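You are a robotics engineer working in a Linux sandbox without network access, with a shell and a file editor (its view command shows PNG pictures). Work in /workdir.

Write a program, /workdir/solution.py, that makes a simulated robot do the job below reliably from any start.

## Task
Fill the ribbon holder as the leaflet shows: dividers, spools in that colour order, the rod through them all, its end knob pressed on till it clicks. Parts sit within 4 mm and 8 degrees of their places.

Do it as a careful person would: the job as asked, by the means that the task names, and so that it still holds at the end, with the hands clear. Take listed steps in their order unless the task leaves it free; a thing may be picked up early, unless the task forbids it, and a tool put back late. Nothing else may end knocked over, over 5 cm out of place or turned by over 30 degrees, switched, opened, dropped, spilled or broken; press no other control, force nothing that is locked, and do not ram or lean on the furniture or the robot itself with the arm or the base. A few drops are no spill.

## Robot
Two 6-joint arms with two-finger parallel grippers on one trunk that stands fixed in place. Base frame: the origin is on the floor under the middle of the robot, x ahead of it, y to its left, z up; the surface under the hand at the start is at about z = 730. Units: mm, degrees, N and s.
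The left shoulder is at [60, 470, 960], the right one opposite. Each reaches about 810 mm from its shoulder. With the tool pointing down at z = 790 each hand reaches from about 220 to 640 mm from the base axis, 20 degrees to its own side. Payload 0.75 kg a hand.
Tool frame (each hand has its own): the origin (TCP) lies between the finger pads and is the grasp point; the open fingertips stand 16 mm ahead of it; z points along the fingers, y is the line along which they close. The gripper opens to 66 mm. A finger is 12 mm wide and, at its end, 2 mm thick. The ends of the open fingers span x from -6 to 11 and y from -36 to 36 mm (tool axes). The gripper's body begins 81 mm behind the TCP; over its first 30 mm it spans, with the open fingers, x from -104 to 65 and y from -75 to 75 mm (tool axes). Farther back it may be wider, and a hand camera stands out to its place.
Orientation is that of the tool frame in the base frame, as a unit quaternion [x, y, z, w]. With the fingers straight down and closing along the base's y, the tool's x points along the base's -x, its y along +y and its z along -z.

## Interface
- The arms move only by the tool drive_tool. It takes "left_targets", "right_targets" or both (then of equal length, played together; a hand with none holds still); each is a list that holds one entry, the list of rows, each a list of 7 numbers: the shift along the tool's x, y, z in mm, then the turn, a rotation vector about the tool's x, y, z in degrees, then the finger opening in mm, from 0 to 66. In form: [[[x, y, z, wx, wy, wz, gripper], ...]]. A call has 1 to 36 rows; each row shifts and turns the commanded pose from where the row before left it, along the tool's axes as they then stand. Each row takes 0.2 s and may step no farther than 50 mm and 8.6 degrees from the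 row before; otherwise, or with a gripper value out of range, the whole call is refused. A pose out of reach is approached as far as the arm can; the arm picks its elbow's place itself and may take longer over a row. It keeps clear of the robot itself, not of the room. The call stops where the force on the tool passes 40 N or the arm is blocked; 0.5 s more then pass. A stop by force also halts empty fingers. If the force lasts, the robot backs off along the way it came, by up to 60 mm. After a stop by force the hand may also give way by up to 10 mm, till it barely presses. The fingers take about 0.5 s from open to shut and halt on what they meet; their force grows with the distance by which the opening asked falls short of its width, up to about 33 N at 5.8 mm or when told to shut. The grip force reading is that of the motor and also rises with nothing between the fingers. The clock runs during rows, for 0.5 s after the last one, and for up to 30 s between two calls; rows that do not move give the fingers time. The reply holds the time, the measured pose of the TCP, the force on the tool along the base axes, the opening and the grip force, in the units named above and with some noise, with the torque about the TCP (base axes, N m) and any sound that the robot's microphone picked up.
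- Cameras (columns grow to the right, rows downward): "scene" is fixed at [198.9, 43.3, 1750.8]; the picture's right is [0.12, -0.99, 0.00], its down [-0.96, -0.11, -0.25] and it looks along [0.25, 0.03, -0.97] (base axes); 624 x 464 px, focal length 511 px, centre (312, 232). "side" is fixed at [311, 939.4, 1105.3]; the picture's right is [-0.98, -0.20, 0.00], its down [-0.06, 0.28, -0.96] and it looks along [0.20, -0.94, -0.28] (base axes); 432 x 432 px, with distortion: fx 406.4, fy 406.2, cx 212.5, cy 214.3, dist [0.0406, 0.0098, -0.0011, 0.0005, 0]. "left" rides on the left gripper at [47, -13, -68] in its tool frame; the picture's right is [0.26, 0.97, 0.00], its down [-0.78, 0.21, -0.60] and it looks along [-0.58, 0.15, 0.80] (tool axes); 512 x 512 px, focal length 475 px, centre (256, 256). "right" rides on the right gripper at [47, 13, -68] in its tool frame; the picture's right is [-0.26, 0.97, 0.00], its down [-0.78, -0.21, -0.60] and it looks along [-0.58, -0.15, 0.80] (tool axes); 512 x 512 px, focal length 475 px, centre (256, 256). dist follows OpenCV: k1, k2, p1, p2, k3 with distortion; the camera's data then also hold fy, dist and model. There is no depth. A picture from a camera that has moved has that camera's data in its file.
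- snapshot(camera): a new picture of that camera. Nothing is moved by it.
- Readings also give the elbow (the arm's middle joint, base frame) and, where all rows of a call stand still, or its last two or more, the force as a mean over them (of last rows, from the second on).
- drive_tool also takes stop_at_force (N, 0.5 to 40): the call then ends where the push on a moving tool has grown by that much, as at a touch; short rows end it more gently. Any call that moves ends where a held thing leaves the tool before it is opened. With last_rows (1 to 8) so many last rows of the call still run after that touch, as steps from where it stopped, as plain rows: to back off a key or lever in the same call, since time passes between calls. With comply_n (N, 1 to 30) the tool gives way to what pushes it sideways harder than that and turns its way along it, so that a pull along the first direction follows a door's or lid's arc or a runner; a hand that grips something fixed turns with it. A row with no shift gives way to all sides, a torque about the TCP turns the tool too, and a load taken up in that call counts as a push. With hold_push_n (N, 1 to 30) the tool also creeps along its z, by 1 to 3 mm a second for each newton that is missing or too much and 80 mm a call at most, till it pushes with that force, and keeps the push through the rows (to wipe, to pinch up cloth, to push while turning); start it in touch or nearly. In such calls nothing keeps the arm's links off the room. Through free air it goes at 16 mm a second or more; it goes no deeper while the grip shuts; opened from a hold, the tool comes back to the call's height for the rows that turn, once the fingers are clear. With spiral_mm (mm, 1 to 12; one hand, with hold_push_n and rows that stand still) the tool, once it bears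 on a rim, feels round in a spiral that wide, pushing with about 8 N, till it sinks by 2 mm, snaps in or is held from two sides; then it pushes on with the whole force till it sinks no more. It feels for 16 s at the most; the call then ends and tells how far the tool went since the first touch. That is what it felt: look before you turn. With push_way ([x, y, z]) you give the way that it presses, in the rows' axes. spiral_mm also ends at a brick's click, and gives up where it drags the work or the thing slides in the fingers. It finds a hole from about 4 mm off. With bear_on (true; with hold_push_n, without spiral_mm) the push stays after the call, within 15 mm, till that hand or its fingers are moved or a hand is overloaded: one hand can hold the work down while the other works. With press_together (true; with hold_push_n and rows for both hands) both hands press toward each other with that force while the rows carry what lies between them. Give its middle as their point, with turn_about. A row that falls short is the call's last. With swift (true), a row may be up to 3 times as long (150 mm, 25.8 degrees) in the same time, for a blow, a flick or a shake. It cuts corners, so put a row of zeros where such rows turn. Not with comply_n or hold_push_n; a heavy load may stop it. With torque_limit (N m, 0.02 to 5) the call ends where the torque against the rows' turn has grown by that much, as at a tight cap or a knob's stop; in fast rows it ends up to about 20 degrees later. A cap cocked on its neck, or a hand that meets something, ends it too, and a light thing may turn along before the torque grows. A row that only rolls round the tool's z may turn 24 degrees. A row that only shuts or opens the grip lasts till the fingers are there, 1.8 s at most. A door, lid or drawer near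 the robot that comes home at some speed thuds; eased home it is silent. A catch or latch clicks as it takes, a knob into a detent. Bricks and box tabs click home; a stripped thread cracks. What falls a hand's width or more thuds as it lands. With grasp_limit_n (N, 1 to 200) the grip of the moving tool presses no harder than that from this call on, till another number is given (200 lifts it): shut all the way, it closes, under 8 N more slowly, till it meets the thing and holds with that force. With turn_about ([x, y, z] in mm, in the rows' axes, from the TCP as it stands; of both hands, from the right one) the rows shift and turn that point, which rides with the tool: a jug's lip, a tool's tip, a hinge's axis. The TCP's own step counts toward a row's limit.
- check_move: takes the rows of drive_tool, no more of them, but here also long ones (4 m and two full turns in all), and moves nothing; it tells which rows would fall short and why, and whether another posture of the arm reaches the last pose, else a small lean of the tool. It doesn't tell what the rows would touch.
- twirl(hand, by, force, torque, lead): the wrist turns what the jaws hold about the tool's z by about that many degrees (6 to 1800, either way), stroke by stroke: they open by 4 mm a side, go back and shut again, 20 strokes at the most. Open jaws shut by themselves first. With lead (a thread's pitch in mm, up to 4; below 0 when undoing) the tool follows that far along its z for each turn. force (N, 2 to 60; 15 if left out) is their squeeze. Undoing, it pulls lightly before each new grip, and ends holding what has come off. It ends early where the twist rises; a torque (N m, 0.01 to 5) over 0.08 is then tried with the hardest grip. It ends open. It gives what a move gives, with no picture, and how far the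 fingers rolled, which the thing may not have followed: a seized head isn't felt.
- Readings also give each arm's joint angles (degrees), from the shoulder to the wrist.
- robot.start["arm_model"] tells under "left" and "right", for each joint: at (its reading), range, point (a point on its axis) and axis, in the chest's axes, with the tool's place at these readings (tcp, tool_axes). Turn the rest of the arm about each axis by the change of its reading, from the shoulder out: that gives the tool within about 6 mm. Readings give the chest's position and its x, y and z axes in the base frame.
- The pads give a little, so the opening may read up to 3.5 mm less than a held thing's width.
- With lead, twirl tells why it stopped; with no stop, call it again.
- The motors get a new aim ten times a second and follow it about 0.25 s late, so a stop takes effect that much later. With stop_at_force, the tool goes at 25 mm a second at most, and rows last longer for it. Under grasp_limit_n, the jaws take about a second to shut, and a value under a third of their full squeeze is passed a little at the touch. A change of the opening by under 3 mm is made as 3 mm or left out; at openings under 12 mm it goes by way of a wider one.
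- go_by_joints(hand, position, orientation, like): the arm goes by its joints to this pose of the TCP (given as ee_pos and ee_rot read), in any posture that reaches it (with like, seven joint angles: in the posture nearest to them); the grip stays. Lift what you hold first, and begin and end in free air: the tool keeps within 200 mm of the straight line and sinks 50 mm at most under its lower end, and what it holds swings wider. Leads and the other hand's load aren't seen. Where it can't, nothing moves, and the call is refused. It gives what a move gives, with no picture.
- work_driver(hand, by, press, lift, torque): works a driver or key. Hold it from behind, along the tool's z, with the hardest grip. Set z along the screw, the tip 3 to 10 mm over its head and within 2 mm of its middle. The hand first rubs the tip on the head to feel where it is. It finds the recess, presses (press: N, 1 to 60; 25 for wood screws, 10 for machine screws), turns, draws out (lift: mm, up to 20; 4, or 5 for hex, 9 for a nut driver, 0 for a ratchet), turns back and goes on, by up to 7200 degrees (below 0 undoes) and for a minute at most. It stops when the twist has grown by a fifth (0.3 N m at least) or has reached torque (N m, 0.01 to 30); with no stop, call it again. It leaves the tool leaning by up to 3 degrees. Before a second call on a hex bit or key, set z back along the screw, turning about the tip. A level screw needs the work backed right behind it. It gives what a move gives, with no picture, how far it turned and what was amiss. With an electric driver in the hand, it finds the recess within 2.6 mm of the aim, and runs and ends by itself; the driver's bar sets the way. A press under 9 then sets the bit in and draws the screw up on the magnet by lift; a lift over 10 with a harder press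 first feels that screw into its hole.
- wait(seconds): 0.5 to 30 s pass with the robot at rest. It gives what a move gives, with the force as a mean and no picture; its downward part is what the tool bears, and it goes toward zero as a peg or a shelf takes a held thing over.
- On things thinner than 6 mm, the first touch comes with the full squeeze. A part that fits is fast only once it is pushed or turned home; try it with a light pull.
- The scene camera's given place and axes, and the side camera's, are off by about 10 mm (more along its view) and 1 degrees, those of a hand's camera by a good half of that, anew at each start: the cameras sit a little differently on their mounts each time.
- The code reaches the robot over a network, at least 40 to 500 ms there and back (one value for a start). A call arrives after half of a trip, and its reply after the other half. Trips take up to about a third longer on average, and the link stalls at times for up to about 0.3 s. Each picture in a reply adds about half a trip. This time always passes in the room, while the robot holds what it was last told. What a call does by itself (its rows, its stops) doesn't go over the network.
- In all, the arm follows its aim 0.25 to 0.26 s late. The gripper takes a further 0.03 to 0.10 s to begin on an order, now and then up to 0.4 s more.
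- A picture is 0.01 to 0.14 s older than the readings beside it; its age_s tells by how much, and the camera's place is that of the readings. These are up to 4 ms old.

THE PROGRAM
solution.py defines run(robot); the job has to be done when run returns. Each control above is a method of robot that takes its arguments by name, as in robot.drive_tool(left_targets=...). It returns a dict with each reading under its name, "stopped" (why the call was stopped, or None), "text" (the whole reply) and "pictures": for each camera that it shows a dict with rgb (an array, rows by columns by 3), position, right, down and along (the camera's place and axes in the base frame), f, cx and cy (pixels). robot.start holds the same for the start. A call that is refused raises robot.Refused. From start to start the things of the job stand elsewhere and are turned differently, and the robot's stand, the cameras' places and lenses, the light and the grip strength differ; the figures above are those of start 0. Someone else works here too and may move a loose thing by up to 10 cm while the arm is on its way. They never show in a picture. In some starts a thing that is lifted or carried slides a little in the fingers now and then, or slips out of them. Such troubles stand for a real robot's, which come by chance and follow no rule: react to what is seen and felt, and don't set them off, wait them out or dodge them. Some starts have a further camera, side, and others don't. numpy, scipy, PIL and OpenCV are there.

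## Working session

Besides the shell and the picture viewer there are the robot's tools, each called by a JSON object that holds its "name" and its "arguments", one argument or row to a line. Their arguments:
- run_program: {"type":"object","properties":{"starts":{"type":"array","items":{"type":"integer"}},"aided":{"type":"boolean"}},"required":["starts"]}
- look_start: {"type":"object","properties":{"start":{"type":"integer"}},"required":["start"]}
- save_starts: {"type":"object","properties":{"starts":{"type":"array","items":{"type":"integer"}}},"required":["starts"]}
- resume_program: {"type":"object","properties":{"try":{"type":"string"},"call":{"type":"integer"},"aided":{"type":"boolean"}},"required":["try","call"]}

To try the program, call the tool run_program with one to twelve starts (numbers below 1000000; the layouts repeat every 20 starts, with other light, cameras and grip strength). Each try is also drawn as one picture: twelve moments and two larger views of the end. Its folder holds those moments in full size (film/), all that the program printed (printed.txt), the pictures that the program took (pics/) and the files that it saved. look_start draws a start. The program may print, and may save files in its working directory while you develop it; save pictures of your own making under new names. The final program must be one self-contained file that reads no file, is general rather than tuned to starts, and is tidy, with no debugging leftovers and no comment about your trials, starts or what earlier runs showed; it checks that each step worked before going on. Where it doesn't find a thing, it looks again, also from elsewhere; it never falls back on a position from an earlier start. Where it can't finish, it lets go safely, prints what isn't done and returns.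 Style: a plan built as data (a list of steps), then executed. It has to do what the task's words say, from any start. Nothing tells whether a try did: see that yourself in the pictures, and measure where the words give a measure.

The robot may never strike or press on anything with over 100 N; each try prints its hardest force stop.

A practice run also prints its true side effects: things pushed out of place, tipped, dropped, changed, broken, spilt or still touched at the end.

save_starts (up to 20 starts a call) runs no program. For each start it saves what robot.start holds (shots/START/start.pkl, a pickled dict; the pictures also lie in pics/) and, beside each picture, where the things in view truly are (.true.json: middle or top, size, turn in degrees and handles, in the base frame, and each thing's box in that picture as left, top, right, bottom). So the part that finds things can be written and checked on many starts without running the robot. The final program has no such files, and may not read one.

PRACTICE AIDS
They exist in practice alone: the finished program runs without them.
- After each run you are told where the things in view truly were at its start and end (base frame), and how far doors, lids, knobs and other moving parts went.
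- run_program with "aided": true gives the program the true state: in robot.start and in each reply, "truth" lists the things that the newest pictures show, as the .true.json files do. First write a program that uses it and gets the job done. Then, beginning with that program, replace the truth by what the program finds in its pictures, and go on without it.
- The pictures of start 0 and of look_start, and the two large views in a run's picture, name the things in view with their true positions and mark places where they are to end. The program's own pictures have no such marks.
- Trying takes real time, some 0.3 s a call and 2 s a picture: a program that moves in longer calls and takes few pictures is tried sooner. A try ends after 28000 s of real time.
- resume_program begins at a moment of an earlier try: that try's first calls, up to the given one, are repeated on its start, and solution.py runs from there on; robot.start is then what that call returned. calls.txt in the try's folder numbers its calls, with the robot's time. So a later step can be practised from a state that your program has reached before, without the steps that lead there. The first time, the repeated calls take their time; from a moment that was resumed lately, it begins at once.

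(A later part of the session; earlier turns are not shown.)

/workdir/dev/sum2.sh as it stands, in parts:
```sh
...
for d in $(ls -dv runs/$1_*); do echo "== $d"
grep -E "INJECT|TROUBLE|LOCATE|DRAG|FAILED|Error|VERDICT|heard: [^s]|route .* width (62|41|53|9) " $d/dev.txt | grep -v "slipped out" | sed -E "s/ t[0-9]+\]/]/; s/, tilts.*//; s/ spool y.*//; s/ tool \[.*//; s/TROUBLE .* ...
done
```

```bash
cd /workdir; for s in 280 286; do echo == $s; sed -n '/CHECKPOINT centre_spools/,$p' runs/065_start$s/dev.txt | grep -E "INJECT|TROUBLE|LOCATE|PRESS|PULL|KNOB|SEATED|VERDICT|heard" | sed -E "s/ t[0-9]+\]/]/; s/TROUBLE .* (grooves|bay|left|clicks) /T /; s/LOCATE ([a-z0-9 ]*) \[[^]]*\]/L \1/; s/ +/ /g; s/(PRESS [0-9]+ [A-Za-z]+).*(closed [-0-9.]+).*/\1 \2/" | cut -c1-110 | head -48; done; grep -h "INJECT sees" runs/065_*/dev.txt | cut -d' ' -f5- | sort | tr '\n' ';'
```

```text
== 280
[c543] SEATED rod [ 0.3 0.6 -0.4 -0. -0. -0.1] holder [ 2.2 -1.4 0.8 0. 0. 0.1]
[c569] INJECT lose rod
[c569] T injected
[c603] INJECT watch right knob
[c603] T injected
[c619] INJECT blind knob 63 0.8393621
[c623] INJECT blind knob 44 0.8636364
[c627] INJECT sees knob 44 0.86
[c632] INJECT lose knob
[c632] T injected
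[c638] L knob [-179.9 -123.1 -0. -0. -0. -180. ] 53 0.85 0.0
[c661] INJECT lose rod
[c661] T injected
[c721] KNOB [ 0. -0.] out 3.7 [-0.2 -0.5 1.5 0.3 -0.1 0.3]
[c723] PRESS 15 False closed -0.1
[c724] PRESS 18 False closed -0.3
[c725] TEXT stopped in row 7 (left hand): the arm was blocked; the commanded pose is now the measured one ['he
[c727] PRESS 21 True closed 1.1
[c728] PULL 0.1
[c737] INJECT lose knob
[c737] T injected
[c748] L knob [ 0.4 -77.5 35.4 63.2 -77.2 75.6] 0 0.00 1.5
[c750] L knob [ -2.8 -76.3 38.9 63.2 -77.4 75.3] 23 0.91 1.5
[c762] L knob [ 0.7 -76.8 34.9 63.2 -77.3 75.4] 12 0.98 1.5
[c765] L knob [ -0.6 -75.9 35.9 66.8 -78.1 76.1] 15 1.00 1.5
[c768] L knob [ -24.6 -37.4 18. -173.9 46.6 0. ] 0 0.00 0.0
[c774] L knob [ -21.6 25.3 18. -155.9 90. 0. ] 0 0.00 0.0
[c777] L knob [-21.7 28.5 18. 180. 0. -0. ] 0 0.00 0.0
[c784] L knob [ 0.3 -76.8 36.3 63.2 -76.8 75.9] 9 0.88 1.5
[c791] L knob [ 0.4 -77.5 35.4 63.2 -77.2 75.6] 0 0.00 1.5
[c795] T the knob was not found
[c801] L knob [ 0.4 -77.5 35.4 63.2 -77.2 75.6] 0 0.00 1.5
[c803] L knob [ -2.5 -76.4 38.5 63.6 -77.4 75.4] 23 0.93 1.5
[c815] L knob [ 35. -105.8 10.8 -20. 88.4 20. ] 18 0.87 0.0
[c818] L knob [ -0.3 -76.1 35.6 66.7 -78.1 76.1] 15 1.00 1.5
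[c821] L knob [ -24.6 -24.8 18. -155.9 90. 0. ] 0 0.00 0.0
[c827] L knob [-21.9 25.9 18. 180. 0. -0. ] 0 0.00 0.0
[c830] L knob [ -20.8 22.8 18. -155.9 90. 0. ] 0 0.00 0.0
[c837] L knob [ 0.4 -76.6 36.1 62.1 -76.7 75.5] 9 0.87 1.5
[c844] L knob [ 0.4 -77.5 35.4 63.2 -77.2 75.6] 0 0.00 1.5
[c848] T the knob was not found
[c854] L knob [ 0.4 -77.5 35.4 63.2 -77.2 75.6] 0 0.00 1.5
[c856] L knob [ -3. -76. 38.9 66. -77.6 76.3] 23 0.95 1.5
[c868] L knob [ 35.4 -105.8 10.8 -20.5 88.3 20.5] 18 0.89 0.0
[c871] L knob [ -0.6 -75.9 35.8 66.5 -78.1 76. ] 15 1.00 1.5
[c874] L knob [ -24.4 -22.6 18. -155.9 90. 0. ] 0 0.00 0.0
[c880] L knob [-21.7 25.3 18. 180. 0. -0. ] 0 0.00 0.0
[c883] L knob [ -20.5 32.4 18. -155.9 90. 0. ] 0 0.00 0.0
== 286
[c499] INJECT watch left rod
[c499] T injected
[c520] INJECT blind rod 143 0.7914817
[c525] INJECT sees rod 114 0.87
[c611] T the rod does not go through
[c646] INJECT watch right None
[c646] T injected
[c751] T the rod does not go through
[c772] INJECT blind rod 138 0.82175833
[c777] INJECT sees rod 111 0.87
[c863] T the rod does not go through
[c946] SEATED rod [ 0.3 0.9 -0.6 0.2 0. 0.1] holder [ 2.7 35.7 0.8 0. 0. 0.1]
[c971] INJECT lose rod
[c971] T injected
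[c1018] INJECT watch right knob
[c1018] T injected
[c1073] KNOB [ 0. -0.] out 5.1 [ 0.3 1.2 1.7 -0.1 0.1 0.1]
[c1075] TEXT None ['heard: snap']
[c1075] PRESS 15 True closed 1.6
[c1076] PULL 0.0
[c1085] INJECT lose knob
[c1085] T injected
[c1096] L knob [271.7 -3.9 1.8 -99.7 43.1 99.7] 28 0.50 0.0
[c1098] L knob [ -1.8 -35. 39.9 76.3 -79.4 78.1] 32 0.96 1.5
[c1110] L knob [ 267.2 11.3 1.8 102.9 39.3 -102.9] 18 0.54 0.0
[c1112] L knob [ -2.7 -35.4 40.4 74.8 -78.9 78. ] 33 0.94 1.5
[c1123] INJECT lose knob
[c1123] T injected
[c1132] L knob [257.9 -2.5 1.8 -38.2 84. 38.2] 26 0.54 0.0
[c1134] L knob [ 8. -28.5 39.3 81.3 52.1 -41.6] 27 0.89 1.5
[c1140] T the knob is not where it was expected
[c1149] L knob [257. -1.2 1.8 -38.6 83.9 38.6] 25 0.56 0.0
[c1151] L knob [ 4.6 -27.5 43.6 70. -97.8 90.7] 29 0.88 1.5
[c1163] L knob [257.1 -1.7 1.8 -38.1 84. 38.1] 26 0.54 0.0
[c1165] L knob [ 5.5 -27.8 42.4 68.5 -96.9 91.2] 29 0.96 1.5
[c1177] L knob [ 266.8 12. 1.8 102.8 39.4 -102.8] 18 0.55 0.0
[c1179] L knob [ 5. -27.7 43. 69. -96.8 91.5] 30 0.94 1.5
[c1191] L knob [257.4 -1.7 1.8 -38.2 84. 38.2] 26 0.58 0.0
[c1193] L knob [ 6.8 -28.6 40.3 66.4 -95.5 92. ] 31 0.86 1.5
[c1206] T the knob is not where it was expected
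[c1215] L knob [256.8 -1.2 1.8 -38.7 83.8 38.7] 25 0.52 0.0
[c1217] L knob [ 19.5 -16.8 38.9 80.9 55.2 -38.1] 19 1.00 1.5
[c1220] L knob [ 18. -17.9 39.3 80.3 59.8 -32.8] 29 0.74 1.5
[c1228] T the knob is not where it was expected
[c1235] L knob [257.2 -1.9 1.8 -37.7 84.1 37.7] 26 0.58 0.0
[c1237] L knob [ 30.2 -13.4 37.3 53.6 -108.7 108.1] 28 0.83 1.5
[c1270] PRESS 15 False closed 0.5
[c1273] PRESS 18 False closed -0.2
divider 1 87 0.90;divider 2 105 0.92;divider 2 128 0.87;divider 4 88 0.84;divider 4 90 0.88;green spool 188 0.88;knob 43 0.88;knob 44 0.86;orange spool 179 0.93;orange spool 190 0.94;orange spool 216 0.88;purple spool 186 0.95;rod 111 0.87;rod 114 0.87;rod 126 0.88;rod 18 0.88;rod 48 0.57;yellow spool 173 0.92;yellow spool 304 0.94;
```

```bash
cd /workdir; grep -E "INSPECT|NIP" runs/065_start286/dev.txt | cut -c1-200; sed -n '/c47[0-9] /,/c611 /p' runs/065_start286/dev.txt | grep -E "FEED|CAUGHT|creep|route|gap|HELD" | sed -E 's/ t[0-9]+\]/]/; s/dtool (\[[^]]*\]).*HELD/dt \1 HELD/; s/ +/ /g; s/\[ /[/g' | cut -c1-190 | head -64
```

```text
[c400 t740] INSPECT [-0.7 -2.3  0.7] [-2.4  1.1  1. ] [ 0.8 -2.3  0.9] [ 2.9 -0.3  0.3] [2.8 3.3 0.1] [74.3 65.5 43.5 84.2 90.5 92.9 89.4 84.2 90.7  0.   0. ]
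[c400 t740] NIP red -0.7 -2.3
[c424 t776] NIP yellow 0.8 -2.3
[c448 t811] NIP purple 2.8 3.3
[c472] route rod left width 22 open 50 ease 70 tool [-130. 289.4 25.8 -19.6 -19.6 -88.5] grip [-0. 14.4 7.3 -19.6 -19.6 -88.4] spot None
[c483] gap 20.3 32.9 [0.6 1. 0.1 0.1 -0.1 -0.1]
[c491] creep 24.0 [0 0] [1. -0.7 24. ] trim [0. 0.] [-5.2 -4.2 2.7]
[c492] creep 16.0 [0 0] [0.1 -0.6 16.5] trim [0.7 -0.5] [-7.2 -4.7 3.6]
[c494] creep 9.0 [0 0] [0.2 0. 8.7] trim [0.8 -1. ] [-7.3 -5.1 3.5]
[c495] creep 5.0 [0 0] [0. 0.3 5.4] trim [0.9 -1. ] [-6.8 -5.8 4. ]
[c497] creep 2.0 [0 0] [-0.6 0.1 3.1] trim [0.9 -0.8] [-7.6 -5.9 4.6]
[c498] creep 0.0 [0 0] [1.1 -2.9 2.2] trim [0.4 -0.7] [-5.1 -5.9 3.5]
[c499] look l n336 sup0.71 dt [-2.8 -0.8 -1.4 -0. 0.6 0.1] HELD 99/0.80 [0.5 0.1 0.2 0.6 -0.1 0.1]
[c510] look l n160 sup0.98 dt [0. -1.4 -0.1 0.2 -0.3 -0. ] HELD 98/0.80 [-0. -0.1 0.1 0.3 0.3 0.1]
[c525] route rod left width 22 open 50 ease 54 tool [-177.2 14.2 18.9 -17.3 -17.5 -88.3] grip [-0. 14.4 7.3 -19.6 -19.6 -88.4] spot None
[c534] gap 20.3 33.6 [1. 1. 0.2 -0.1 0.2 -0.2]
[c542] creep 24.0 [0 0] [-0. -0.1 24.6] trim [0. 0.] [-6.2 -5.3 4.3]
[c543] creep 16.0 [0 0] [0.6 -0.1 16. ] trim [-0. -0.1] [-5.9 -4. 3.3]
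[c545] creep 9.0 [0 0] [-0. -1.3 9.7] trim [0.4 -0.2] [-5.2 -3.2 4.7]
[c546] creep 5.0 [0 0] [-1.1 1.2 5.2] trim [0.4 -1.1] [-5.5 -4.3 4.2]
[c548] creep 2.0 [0 0] [-0.7 -0.8 3.3] trim [-0.3 -0.2] [-7.7 -4.9 3. ]
[c549] creep 0.0 [0 0] [-1. -1.1 3.2] trim [-0.8 -0.7] [1.5 -0.1 -3. ]
[c550] look l n320 sup0.70 dt [-3.4 -1.4 -2.2 0.1 0.2 0.1] HELD 101/0.76 [0.3 0.2 0.5 0. -0.4 -0.1]
[c552] look l n326 sup0.64 dt [-0.4 -0.3 0. -0. -0.1 -0.1] HELD 102/0.77 [0. 0. -0. 0. -0. 0.]
[c554] look l n325 sup0.66 dt [-0.4 -0.5 0.6 0.1 -0.2 0. ] HELD 102/0.76 [-0. 0. 0. 0. -0. 0.]
[c554] FEED 163.6 [0. 0.] [-2.7 163.5 0.4 0.1 -0.2 0.4] tip [-1.6 -0.5 0.1] [-6.8 1.6 1.8] holder [0.7 1.3 0.1] given 0.0
[c556] look l n336 sup0.67 dt [-0.4 -0.2 0.6 0.1 -0.1 -0. ] HELD 101/0.76 [-0. 0. -0. 0. -0. 0.]
[c556] FEED 154.5 [0. 0.] [-1.5 155.2 0.2 0.3 -0.1 0.2] tip [-0.8 -8.8 -0.8] [-6.2 1.9 2.5] holder [0.6 0.8 -0.1] given 0.0
[c558] look l n340 sup0.69 dt [-0.6 0. 0.7 0.1 -0.2 0. ] HELD 102/0.79 [-0. 0. -0. 0. -0.1 -0. ]
[c558] FEED 146.2 [0. 0.] [-0. 147.1 -0. 0.3 0.1 0. ] tip [0. -16.9 -0.8] [-6.4 1.8 1.9] holder [0.9 0.5 0.1] given 0.0
[c560] look l n344 sup0.68 dt [-0.5 0.3 0.5 0.1 -0.2 -0. ] HELD 102/0.78 [-0. 0. -0. 0. -0.2 0. ]
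[c560] FEED 138.1 [0. 0.] [0.5 138.5 0.5 0.1 -0.5 -0.2] tip [-0. -25.5 0.4] [-3.6 1. 2.5] holder [1.3 0.4 0.1] given 0.0
[c562] look l n356 sup0.68 dt [-0.8 -0.2 0.6 0.1 -0.1 -0. ] HELD 101/0.80 [-0. -0. -0.1 0.1 -0.5 0. ]
[c562] FEED 129.5 [0. 0.] [-1.3 130. 0.3 0.1 -0.2 -0.1] tip [-1.6 -34. 0.1] [-4.5 2.4 1.2] holder [1.6 0.2 0.2] given 0.0
[c564] look l n357 sup0.68 dt [-0.7 -0.2 0.3 0.1 -0.2 0. ] HELD 100/0.79 [-0. -0. -0.1 0.1 -0.6 0. ]
[c564] FEED 121.0 [0. 0.] [-0.9 120.9 0.1 0.1 -0.3 -0.1] tip [-1.2 -43.1 -0.2] [-5.9 1.1 2.3] holder [1.5 0.4 0.2] given 0.0
[c566] look l n372 sup0.67 dt [-0.7 -0.3 0.8 0.1 -0.2 -0. ] HELD 99/0.80 [-0. 0. -0.1 0.1 -0.6 0. ]
[c566] FEED 111.9 [0. 0.] [0.1 111.9 0.5 0.2 -0.4 -0.1] tip [-0.3 -52.1 -0. ] [-5.1 2.6 1.6] holder [1.4 0.6 0.3] given 0.0
[c568] look l n380 sup0.72 dt [-0.7 -0.5 0.9 0.2 -0.2 -0.1] HELD 96/0.76 [-0.1 -0. -0.1 0.1 -0.6 0. ]
[c568] FEED 102.9 [0. 0.] [-1.8 102.6 1.4 0.2 -0.2 0.1] tip [-1.6 -61.4 0.9] [-6.9 2.3 3. ] holder [1. 0.8 0.1] given 0.0
[c570] look l n377 sup0.74 dt [-0.5 -0.5 -0.1 -0.1 -0.3 0. ] HELD 93/0.76 [-0.1 0. -0.1 0.1 -0.6 0. ]
[c570] FEED 93.6 [0. 0.] [-1.8 96.7 -0.3 0.1 -0.3 0.4] tip [-0.7 -67.3 -0.6] [-5.6 2.1 2.4] holder [1.6 -2.3 -0.2] given 0.0
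[c572] look l n395 sup0.75 dt [-0.2 -1. 0.2 0.1 -0.2 -0.1] HELD 92/0.77 [-0. 0. -0.1 0.2 -0.6 0. ]
[c572] FEED 87.7 [0. 0.] [-0.8 86.7 -0.1 0. -0.5 -0.1] tip [-1.1 -77.3 -0.1] [-7.6 2.6 2.1] holder [1.6 -1.9 -0.4] given 0.0
[c574] look l n410 sup0.81 dt [-0.6 -0.7 0.4 0. -0.1 -0.1] HELD 88/0.77 [-0. -0. -0.1 0.2 -0.6 0.1]
[c574] FEED 77.7 [0. 0.] [-0.9 75.8 0.4 -0. -0.4 0.2] tip [-0.5 -88.2 0.4] [-6.7 2.9 1.9] holder [1.4 -1. -0.6] given 0.0
[c575] FEED 66.8 [0. 0.] [0.1 67.4 0. 0.1 -0.2 0.2] tip [0.6 -96.6 -0.2] [-6.9 3.2 1.9] holder [1.4 -1. -0.6] given -0.0
[c576] FEED 58.4 [0. 0.] [-1. 58.6 -0.5 0. -0.1 0. ] tip [-1. -105.4 -0.6] [-4.9 2.1 2.1] holder [1.4 -1. -0.6] given -0.0
[c577] FEED 49.6 [0. 0.] [0.1 49.9 -0.5 0.1 -0.1 0.2] tip [0.6 -114.1 -0.9] [-4.3 2.6 1.9] holder [1.4 -1. -0.6] given -0.0
[c578] FEED 40.9 [0. 0.] [-0. 41.4 -0.5 0.3 -0.2 0.1] tip [0.3 -122.5 -1.3] [-4.4 2.6 1.5] holder [1.4 -1. -0.6] given -0.1
[c579] FEED 32.4 [0. 0.] [0.7 32.6 0.5 0.2 -0.1 0.2] tip [1.2 -131.2 -0.1] [-8.1 3.3 1.6] holder [1.4 -1. -0.6] given -0.2
[c580] FEED 23.6 [0. 0.] [0.1 23.9 0.2 0.2 -0.1 0.2] tip [0.6 -139.8 -0.5] [-6.9 3.1 1.6] holder [1.4 -1. -0.6] given -0.3
[c581] FEED 14.9 [0. 0.] [-1. 14.9 0.8 0.1 0.4 0.1] tip [-0.8 -148.6 0.5] [-6.5 3.3 0.9] holder [1.4 -1. -0.6] given -0.5
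[c582] FEED 5.9 [0. 0.] [0. 6.6 0.4 0.3 0. -0. ] tip [-0.1 -156.9 -0.5] [-6.9 4.1 2.6] holder [1.4 -1. -0.6] given -0.5
[c583] FEED -2.4 [0. 0.] [2.5 4.6 -0.6 0.2 -0. 0.1] tip [2.9 -160.2 -1.3] [-8.9 6.4 3.4] holder [1.4 -1. -0.6] given 0.8
[c583] CAUGHT 4.6
[c584] FEED 7.6 [0. 1.2] [1.1 7. 0.2 -0.2 0. 0. ] tip [1.2 -157.5 0.8] [9.4 -4.4 -4.5] holder [1.4 -1. -0.6] given 0.6
[c585] FEED -2.0 [0. 1.2] [2.7 4.3 -0.3 -0.2 -0.1 0.2] tip [3.3 -160.7 0.2] [-7.8 6.9 2.4] holder [1.4 -1. -0.6] given 1.0
[c585] CAUGHT 4.3
[c586] FEED 7.3 [-1.2 -1.3] [0.6 5.9 1.2 0.3 0. -0. ] tip [0.4 -158.4 0.3] [8.9 -4.2 -5.1] holder [1.4 -1. -0.6] given 0.3
[c587] FEED -3.0 [-1.2 -1.3] [3.2 4.3 -0.1 0.8 0. 0. ] tip [3.3 -160.7 -2.5] [-8.8 6.3 1.4] holder [1.4 -1. -0.6] given 1.0
[c587] CAUGHT 4.3
[c588] FEED 7.3 [2.2 0.2] [0.5 6. 0.5 0.3 0.1 0.9] tip [3.2 -158.3 -0.3] [9.1 -5.1 -5.7] holder [1.4 -1. -0.6] given 0.3
[c589] FEED -3.0 [2.2 0.2] [2.5 4.3 -0.8 0.2 -0.1 0.7] tip [4.6 -160.8 -1.5] [-7.9 6.4 2.4] holder [1.4 -1. -0.6] given 1.1
[c589] CAUGHT 4.3
[c590] FEED 7.3 [-2. 1.5] [0.7 6. 0.8 -0.6 0. -0.4] tip [-0.4 -157.3 2.6] [7.2 -5.2 -5.3] holder [1.4 -1. -0.6] given -0.6
[c591] FEED -3.0 [-2. 1.5] [3.2 4.2 -0.2 -0.1 0.1 -0.1] tip [2.8 -160.1 0.1] [-7.1 6.1 2.1] holder [1.4 -1. -0.6] given 0.3
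[c591] CAUGHT 4.2
```

```bash
cd /workdir && wc -l src/*.py && cat dev/b.sh dev/final.sh && cat src/6_job.py
```

```text
  283 src/1_shapes.py
  256 src/2_vision.py
  285 src/3_arm.py
  365 src/4_bench.py
  328 src/5_handling.py
  463 src/6_job.py
 1980 total
#!/bin/bash
# b.sh experiment.py : dev build
cd /workdir; cat src/[1-9]_*.py dev/hooks.py "$@" > solution.py; python3 -m py_compile solution.py; date
#!/bin/bash
# final.sh : the finished program
cd /workdir; (for f in src/[1-9]_*.py; do [ $f != src/1_shapes.py ] && echo; cat $f; done) | grep -v '#dev$' > solution.py; python3 -m py_compile solution.py && wc solution.py; grep -nE "say\(|checkpoint|#dev|\bP\(" solution.py; awk 'length>120{print FILENAME": "FNR": "length}' solution.py; date

# ------------------------------------------------------------------ the job

DIVIDER_SEATS = [shift(0, y, HOLDER_FLOOR) for y in GROOVES]
SPOOL_SEATS = {colour: shift(0, y, HOLDER_FLOOR + SPOOL_RADIUS) for colour, y in zip(COLOUR_ORDER, BAYS)}
HEAD_SEAT = shift(0, HOLDER_END, HOLE_HEIGHT)
NIPPING = [pinch(shift(z=SPOOL_RADIUS - 6), 18, lean, 0) for lean in LEANS]
POKE = turn(y=35) @ DOWN @ shift(x=5, z=-FINGER_END)  # the tool with its fingertips on a face that looks along z
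PULSES = (15, 18, 21, 24, 27, 30, 34, 38)  # N


def spiral(radius, count):
    """Aims that spread evenly from the middle of a disc outwards."""
    angles = np.radians(137.5 * np.arange(count) - 47.5)
    return radius * np.sqrt(np.linspace(0, 1, count))[:, None] * np.c_[np.cos(angles), np.sin(angles)]


class Job(Handler):
    """The steps of the job. Seats are poses in the holder's frame."""

    clicked = False

    def get_ready(self):
        for arm in self.arms:
            arm.settle()
            arm.calibrate()
        self.find_board()
        for arm, point in ((self.left, (-30, 0, 0)), (self.right, (-50, -200, 0))):
            self.view(arm, np.array(point, float), 280)

    def recover(self):
        """After trouble, find out anew where everything is, and empty the hands."""
        rod = self.rod
        if rod.pose is None and rod.last_pose is not None and self.rod_gap(rod.last_pose) < 25:
            # So far in, the rod cannot fall out; it is looked for again when its head is taken.
            rod.pose, rod.rides_on, rod.doubt = rod.last_pose, self.holder.name, np.r_[0.7, 4, 0.7, 0.5, 0, 0.5]
        self.leave_ends()
        if self.overhead is not None:
            self.survey()
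        self.empty_hands()

    def offset(self, arm, seat):
        """How the held part lies from a seat."""
        return twist(inv(self.holder.pose @ seat) @ arm.tool @ arm.hold, np.eye(4))

    def watch(self, arm):
        """Look, and make sure that the holder, as far as it shows, is where it is thought to be."""
        self.look(arm)
        if self.holder.seen > 30 and self.holder.support < 0.5:
            raise Trouble("the holder is not where it was expected")

    def sits(self, part, seat):
        """Whether a divider or a spool, as last seen, is in its seat."""
        if part.pose is None:
            return False
        off = inv(self.holder.pose @ seat) @ part.pose
        square = abs(off[1, 1]) > 0.99 and (part.shape is SPOOL or off[2, 2] > 0.99)
        return square and norm(off[:3, 3]) < (7 if part.shape is SPOOL else 3.5)

    def check_seated(self, arm, part, seat):
        part.pose, part.rides_on = self.holder.pose @ seat, self.holder.name
        part.doubt = np.r_[0.5, 0.3, 0.3, 0.3, 0.3, 0.3] if part.shape is DIVIDER else np.r_[1.5, 1.5, 0.3, 0.3, 0, 1.5]
        arm.opening = 66
        view = self.vantage(arm, part.pose[:3, 3] + (0, 0, 10), 150)
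        if view is not None:
            arm.move((view, FAST))
        self.confirm(arm, part, (0.7, 0.4, 2, 0.5, 2, 0.5) if part.shape is DIVIDER else (2, 2, 2, 0.5, 0, 2), SLANTS)
        say('SEATED', part.name, P(inv(self.holder.pose @ seat) @ part.pose), 'holder', P(self.holder.pose))  #dev
        if not self.sits(part, seat):
            part.rides_on = None
            raise Trouble(f"the {part.name} does not sit in its place")

    def slot_divider(self, number):
        divider = self.dividers[number]
        seat, mouth = DIVIDER_SEATS[number], shift(0, GROOVES[number], HOLDER_SIDE)
        if self.sits(divider, seat):
            divider.rides_on = self.holder.name
            return
        arm = self.fetch(divider, self.holder.pose @ seat, self.arms)

        def over(x, y, z):
            return self.holder.pose @ mouth @ shift(x, y, z) @ inv(arm.hold)

        arm.travel(over(0, 0, 9))
        trim = np.zeros(2)
        for aim in ((0, 0), (0, 0), (-1, 0), (1, 0), (-0.5, 0.6), (-0.5, -0.6), (-1.8, 0), (1.8, 0)):
            self.watch(arm)
            say('  over', self.offset(arm, mouth), 'hold', twist(arm.hold, arm.grasped))  #dev
            arm.move((over(*aim - trim, 4), 6), (over(*aim - trim, -3.5), 3), free=False)
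            landed = self.offset(arm, mouth)
            say('  PECK', aim, landed, arm.force)  #dev
            if landed[2] < -1 and self.lower(arm, self.holder.pose @ mouth @ shift(*landed[:2], -6), 1) < 1.5:
                break
            trim += 0.4 * (landed[:2] - aim)
            arm.move((shift(z=7 - self.offset(arm, mouth)[2]) @ arm.tool, 5))
        else:
            raise Trouble(f"the {divider.name} did not enter its grooves")
        self.lower(arm, self.holder.pose @ seat @ shift(*self.offset(arm, seat)[:2]), 1)
        self.release(arm, 16)
        self.check_seated(arm, divider, seat)

    def lay_spool(self, colour):
        spool, seat = self.spools[colour], SPOOL_SEATS[colour]
        if self.sits(spool, seat):
            spool.rides_on = self.holder.name
            return
        arm = self.fetch(spool, self.holder.pose @ seat, self.arms)

        def over(height):
            return self.holder.pose @ seat @ shift(z=height) @ inv(arm.hold)

        def sinks_to(height):
            self.watch(arm)
            say('  over', self.offset(arm, seat), 'hold', twist(arm.hold, arm.grasped))  #dev
            arm.move((over(height + 12), 5), (over(height), 5), free=False)
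            return self.offset(arm, seat)[2] < height + 4

        arm.travel(over(54))
        for _ in range(3):
            if sinks_to(36) and sinks_to(8):
                break
            arm.move((shift(z=54 - self.offset(arm, seat)[2]) @ arm.tool, 8))
        else:
            raise Trouble(f"the {spool.name} did not enter its bay")
        self.seat_spool(arm, seat)

    def seat_spool(self, arm, seat):
        """Let the held spool down in the middle of its bay, as far as the fingers keep clear of the rim."""
        spool = arm.held
        tips = carry(seat @ inv(arm.hold), [finger_corner(0, 1, 0, near, 0) for near in (0, 1)])
        rim = HOLDER_TOP if abs(seat[1, 3]) > GROOVES[0] else HOLDER_FLOOR + DIVIDER_HEIGHT + 0.5
        lowest = max(rim - tips[:, 2].min(), -0.5)
        self.creep(arm, seat, lambda: inv(arm.hold), (0, 0), (max(lowest, 2), max(lowest, 2), lowest))
        self.release(arm, arm.width + 5)
        self.check_seated(arm, spool, seat)

    def centre_spools(self):
        """Look at the spools from close by, and set any that stands at one side of its bay in the middle."""
        if not self.clicked:
            for colour in COLOUR_ORDER:
                self.lay_spool(colour)
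        middle = carry(self.holder.pose, (0, 0, HOLE_HEIGHT))
        arm = self.nearest(middle)
        arm.opening = 66
        self.view(arm, middle, 180)
        self.look(arm, self.spools.values(), (2, 2, 0.5, 0.3, 0, 1.5))
        say('INSPECT', *[P(inv(self.holder.pose @ seat) @ self.spools[colour].pose)[:3] for colour, seat in SPOOL_SEATS.items() if self.spools[colour].pose is not None], np.array([part.support for part in self.parts]) * 100)  #dev
        for colour, spool in self.spools.items():
            if spool.support < 0.5 or not self.sits(spool, SPOOL_SEATS[colour]):
                self.check_seated(arm, spool, SPOOL_SEATS[colour])
        for _, colour in itertools.product(range(3), COLOUR_ORDER):
            spool, seat = self.spools[colour], SPOOL_SEATS[colour]
            x, y, _ = (inv(self.holder.pose @ seat) @ spool.pose)[:3, 3]
            if abs(y) > 1.6:
                say('NIP', colour, '%.1f %.1f' % (x, y))  #dev
                self.nip(spool, seat, x, y)

    def nip(self, spool, seat, x, y):
        """Take a spool that stands so far from its seat by its top, and seat it anew."""
        arm, grip = max(itertools.product(self.arms, NIPPING),
                        key=lambda pair: min(pair[0].comfort(self.holder.pose @ seat @ pair[1].tool), EASY_ELBOW))
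        self.make_way(arm)
        arm.opening = grip.width + 6
        arm.settle()
        arm.travel(self.holder.pose @ seat @ shift(x, y, 20) @ grip.tool)
        out = self.creep(arm, seat, lambda: grip.tool, (x, 0.7 * y), (12, 9, 6, 3, 0))
        if out < 3:
            arm.grip(0)
        say('  gap', arm.gap)  #dev
        if arm.pinches(grip.width):
            arm.held, arm.width = spool, grip.width
            arm.hold = arm.grasped = inv(shift(z=out) @ grip.tool)
            self.seat_spool(arm, seat)
        else:
            arm.grip(grip.width + 6)
            arm.move((shift(z=25) @ arm.tool, 7))
            self.check_seated(arm, spool, seat)

    def take_head(self):
        """Take the rod by its head with the left hand, where it sticks in the holder."""
        pose = self.rod.pose
        upright = max((pose @ likeness for likeness in LIKENESSES[ROD]), key=lambda pose: pose[2, 2])
        grip = max(FITTING[ROD], key=lambda grip: min(self.left.comfort(upright @ grip.tool), EASY_ELBOW))
        self.grasp(self.rod, Hold(self.left, grip, upright, 50, 0, 0), upright[:3, :3] @ (0, 20, 25))
        self.rod.rides_on = self.holder.name

    def rod_gap(self, pose):
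        """How far from home the rod is at this pose."""
        return norm((inv(self.holder.pose @ HEAD_SEAT) @ pose)[:3, 3])

    def rod_along(self, out, aim=(0, 0)):
        """The left tool's pose with the rod so far from home, and its tip off the axis by the aim."""
        inside = ROD_TIP - out
        sway = (shift(aim[0], 0, aim[1]) if inside < 30 else
                turn(x=-np.degrees(aim[1] / inside), z=np.degrees(aim[0] / inside)))
        return self.holder.pose @ HEAD_SEAT @ sway @ shift(y=out) @ inv(self.left.hold)

    def thread_rod(self):
        arm, rod = self.left, self.rod
        if rod.pose is not None and threaded(rod, self.holder):
            self.make_way(arm)
            self.take_head()
            self.back_holder()
        else:
            self.fetch(rod, self.holder.pose @ HEAD_SEAT, [arm])
            arm.travel(shift(z=15) @ self.rod_along(ROD_TIP + 20))
            self.back_holder()
            self.watch(arm)
            arm.move((self.rod_along(ROD_TIP + 8), 6))
            self.watch(arm)
        home = self.feed_rod()
        self.back_off(self.right)
        if not home:
            out = self.offset(arm, HEAD_SEAT)[1]
            arm.move((self.rod_along(out + 5), 4), (self.rod_along(ROD_TIP + 20), 8), free=False)
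            rod.rides_on = None
            raise Trouble("the rod does not go through")
        self.release(arm, arm.width + 14)
        rod.pose, rod.doubt = self.holder.pose @ HEAD_SEAT, np.r_[0.5, 1.5, 0.5, 0.3, 0, 0.3]
        self.confirm(arm, rod, 2 * rod.doubt, SLANTS)
        say('SEATED rod', P(inv(self.holder.pose @ HEAD_SEAT) @ rod.pose), 'holder', P(self.holder.pose))  #dev
        if self.rod_gap(rod.pose) > 5:
            raise Trouble("the rod is not home")

    def back_holder(self):
        """Set the right hand's open fingertips against the holder's end, so that the rod cannot push it away."""
        arm, seat = self.right, self.end_seat(self.right)
        arm.opening = 36
        arm.settle()
        arm.travel(shift(z=15) @ self.holder.pose @ seat @ shift(z=35) @ POKE)
        self.creep(arm, seat, lambda: POKE, (0, 0), (24, 16, 9, 5, 2, 0))

    def feed_rod(self):
        """Push the held rod in by short steps and feel round for any hole that it misses; tells whether it got home.

        From close by the camera sees too little of rod and holder, so the last stretch goes by the hands' readings.
        """
        left, right, hold = self.left, self.right, self.left.hold
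        backing, given = right.tool, 0
        self.rod.rides_on = self.holder.name

        def push_to(out, aim):
            nonlocal backing, given
            left.move((self.rod_along(out - given, aim), 4), free=False)
            right.take(left.reply)
            if out > 75:
                self.look(left)
                left.hold, backing = hold, right.tool
            given = twist(backing, right.tool)[:3] @ self.holder.pose[:3, 1]
            say('  FEED %.1f' % out, np.array(aim), self.offset(left, HEAD_SEAT) + (0, given, 0, 0, 0, 0), 'tip', carry(inv(self.holder.pose @ HEAD_SEAT) @ left.tool @ left.hold, [(0, -ROD_TIP, 0)])[0], left.force, 'holder', P(self.holder.pose)[[0, 1, 5]], 'given %.1f' % given)  #dev
            return self.offset(left, HEAD_SEAT)[1] + given

        aim, aims, caught = np.zeros(2), [], np.inf
        out = self.offset(left, HEAD_SEAT)[1]
        while out > 0.5:
            before, target = out, max(out - 9, -3)
            out = push_to(target, aim)
            if before - out < 0.4 * (before - target):
                if out < 3.5:
                    break
                if out < caught - 4:
                    caught, aims = out, list(aim + spiral(4.5, 14)[1:])
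                say('CAUGHT %.1f' % out)  #dev
                if not aims:
                    return False
                aim = aims.pop(0)
                out = push_to(out + 3, aim)
        return True

    def end_seat(self, arm):
        """The frame on a hand's end of the holder: z points out along the rod, x is spun to suit the arm."""
        side = 1 if arm is self.left else -1
        seats = [shift(0, side * HOLDER_END, HOLE_HEIGHT) @ turn(x=-90 * side) @ turn(z=-side * (90 + spin))
                 for spin in (0, 10, 20, 30)]
        return max(seats, key=lambda seat: min(arm.comfort(self.holder.pose @ seat @ shift(z=15) @ POKE), 70))

    def creep(self, arm, seat, tool, aim, outs):
        """Bring a tool pose along a seat's axis through these distances, correcting its sideways miss at each."""
        trim = np.zeros(2)
        for number, out in enumerate(outs):
            if number % 2 == 0:
                self.watch(arm)
            arm.move((self.holder.pose @ seat @ shift(*aim - trim, out) @ tool(), 3), free=False)
            reached = (inv(self.holder.pose @ seat) @ arm.tool @ inv(tool()))[:3, 3]
            say('  creep %.1f' % out, np.array(aim), reached, 'trim', trim, arm.force)  #dev
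            trim += 0.7 * (reached[:2] - aim)
        return reached[2]

    def face_end(self, arm, part):
        """Bring the open hand before the rod's head or the knob, and make sure that it is there."""
        approach = self.holder.pose @ self.end_seat(arm) @ shift(z=KNOB_HEIGHT + 25) @ POKE
        arm.opening = 66
        if norm(twist(approach, arm.tool)[:3]) > 45:
            arm.travel(shift(z=20) @ approach)
            self.watch(arm)
        arm.move((approach, 8))
        self.confirm(arm, part, (0.7, 3, 0.7, 1, 0, 1))

    def touch_end(self, arm, part, gap):
        """Set the fingertips, a little apart, on the rod's head or the knob, and push that to within this gap."""
        self.face_end(arm, part)
        seat = self.end_seat(arm)
        out = (inv(self.holder.pose @ seat) @ part.pose)[2, 3]
        arm.grip(12)
        outs = np.r_[out + np.arange(13, 3, -3), min(out, gap) + 0.5]
        self.creep(arm, seat, lambda: POKE, (0, 0), KNOB_HEIGHT + outs)

    def knob_on_rod(self):
        """Whether the knob, as last seen, is on the rod's tip."""
        if self.knob.pose is None:
            return False
        off = inv(self.holder.pose @ self.end_seat(self.right)) @ self.knob.pose
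        return norm(off[:2, 3]) < 4 and off[2, 2] > 0.95 and abs(off[2, 3]) < 12

    def fit_knob(self):
        """Press knob and rod together in the grips that put them on or, at a second go, with the fingertips."""
        if not self.rod.rides_on:
            self.thread_rod()
        if not self.knob_on_rod():
            self.start_knob()
            checkpoint(self, 'started')  #dev
            self.clicked = self.press() and self.withstands_pull()
        elif not self.clicked:
            self.touch_end(self.left, self.rod, 0.5)
            self.touch_end(self.right, self.knob, KNOB_LIP)
            self.clicked = self.press()
        self.leave_ends()
        self.knob.pose = self.holder.pose @ self.end_seat(self.right) @ shift(z=2)
        self.knob.rides_on, self.knob.doubt = self.holder.name, np.r_[0.5, 1, 0.5, 0.5, 0, 0.5]
        self.face_end(self.right, self.knob)
        say('SEATED knob', P(inv(self.holder.pose @ self.end_seat(self.right)) @ self.knob.pose), self.knob.seen, self.knob.support, 'holder', P(self.holder.pose))  #dev
        if not self.clicked:
            raise Trouble("the knob did not click home")

    def leave_ends(self):
        """Let go of the rod and of the knob on it, and draw the hands back along the rod."""
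        for arm in self.arms:
            if arm.held and arm.held.rides_on:
                arm.held.pose, arm.held = arm.tool @ arm.hold, None
                arm.grip(arm.width + 14)
        for arm in self.arms:
            self.back_off(arm)

    def back_off(self, arm):
        """Draw a hand that is at its end of the holder back along the rod."""
        seat = self.holder.pose @ self.end_seat(arm)
        place = carry(inv(seat), arm.tool[:3, 3])
        if place[2] > 0 and norm(place) < 50:
            arm.move((shift(*25 * seat[:3, 2]) @ arm.tool, 5), free=False)

    def start_knob(self):
        """Slip the knob over the rod's tip, while the left hand keeps the rod home."""
        left, right, seat = self.left, self.right, self.end_seat(self.right)

        def along(out):
            return self.holder.pose @ seat @ shift(z=out) @ inv(right.hold)

        self.clicked = False
        self.fetch(self.knob, self.holder.pose @ seat, [right])
        right.travel(shift(z=25) @ along(50))
        self.watch(right)
        right.move((along(30), 8))
        self.take_head()
        checkpoint(self, 'both')  #dev
        for aim in spiral(2.6, 12):
            left.move((self.rod_along(-1), 3), free=False)
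            backing = left.tool
            out = self.creep(right, seat, lambda: inv(right.hold), aim, (26, 23, 20, 17, 14.5, KNOB_LIP))
            left.take(right.reply)
            out -= twist(backing, left.tool)[:3] @ self.holder.pose[:3, 1]
            say('  KNOB', np.array(aim), 'out %.1f' % out, twist(left.tool, backing))  #dev
            if out < 9:
                self.knob.rides_on = self.holder.name
                return
            right.move((along(29), 4), free=False)
        raise Trouble("the knob does not go onto the rod")

    def press(self):
        """Press the hands toward each other along the rod, in ever harder pulses; tells whether the knob clicked."""
        axis = self.holder.pose[:3, 1]  #dev
        self.push([arm.tool for arm in self.arms], [2, 4, 4])
        anchors = [arm.tool for arm in self.arms]
        for force in PULSES:
            ramp = np.linspace(3, force, force // 10 + 2).tolist()
            clicked = "snap" in self.push(anchors, ramp[1:] + 3 * [force] + ramp[::-1])
            drifts = np.array([twist(arm.tool, anchor)[:3] for arm, anchor in zip(self.arms, anchors)])
            say('  PRESS', force, clicked, *[twist(arm.tool, anchor) for arm, anchor in zip(self.arms, anchors)], 'closed %.1f' % ((drifts[1] - drifts[0]) @ axis), self.left.force, self.right.force)  #dev
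            if clicked or norm(drifts, axis=1).max() > 6:
                break
        return clicked

    def withstands_pull(self):
        """Whether the hands, holding rod and knob, stay together under a light pull."""
        anchors = [arm.tool for arm in self.arms]
        self.push(anchors, [0, -1, -2, -2])
        left, right = (twist(arm.tool, anchor)[:3] @ self.holder.pose[:3, 1] for arm, anchor in zip(self.arms, anchors))
        say('  PULL %.1f' % (left - right))  #dev
        self.push(anchors, [0, 1, 2])
        return left - right < 2

    def push(self, poses, forces):
        """Let both hands press inward along the rod with these forces, a row each; returns what was heard.

        Sounds between two calls are not reported, so a pulse has to begin and end within one.
        """
        axis = self.holder.pose[:3, 1]
        rows = [[], []]
        for force in forces:
            steps = [arm.rows([arm.pressing(pose, way * force * axis)])
                     for arm, pose, way in zip(self.arms, poses, (-1, 1))]
            for own, step in zip(rows, steps):
                own += step + [[0] * 6 + step[-1][6:]] * (max(map(len, steps)) - len(step))
        reply = self.robot.drive_tool(left_targets=rows[:1], right_targets=rows[1:])
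        for arm in self.arms:
            arm.take(reply)
            if reply["stopped"]:
                arm.settle()
        return str(reply.get("heard", ""))

    def stand_clear(self):
        self.leave_ends()
        self.empty_hands()
        for arm in self.arms:
            self.park(arm)


Step = namedtuple("Step", "text action arguments")
PLAN = [
    Step("find the board and the parts", Job.get_ready, ()),
    *(Step(f"slot divider {k + 1} into its grooves", Job.slot_divider, (k,)) for k in range(len(GROOVES))),
    *(Step(f"lay the {colour} spool in its bay", Job.lay_spool, (colour,)) for colour in COLOUR_ORDER),
    Step("centre the spools in their bays", Job.centre_spools, ()),
    Step("push the rod through from the left", Job.thread_rod, ()),
    Step("press the knob on till it clicks", Job.fit_knob, ()),
    Step("check that the spools are still centred", Job.centre_spools, ()),
    Step("take the hands clear", Job.stand_clear, ()),
]
ATTEMPTS = 8


def carry_out(job, step):
    """Try a step, taking stock anew after each failure; tells whether it worked."""
    for attempt in range(ATTEMPTS):
        try:
            if attempt:
                job.recover()
            step.action(job, *step.arguments)
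            checkpoint(job, step.action.__name__ + ''.join(map(str, step.arguments[:1])))  #dev
            return True
        except (Trouble, job.robot.Refused, np.linalg.LinAlgError) as trouble:
            print(f"Trying to {step.text}: {trouble}.")
            say('TROUBLE', step.text, trouble)  #dev
    return False


def run(robot):
    job = Job(robot)
    for number, step in enumerate(PLAN):
        if not carry_out(job, step):
            carry_out(job, PLAN[-1])
            print("Not done: " + "; ".join(step.text for step in PLAN[number:-1]) + ".")
            return
    print("The ribbon holder is filled.")
```

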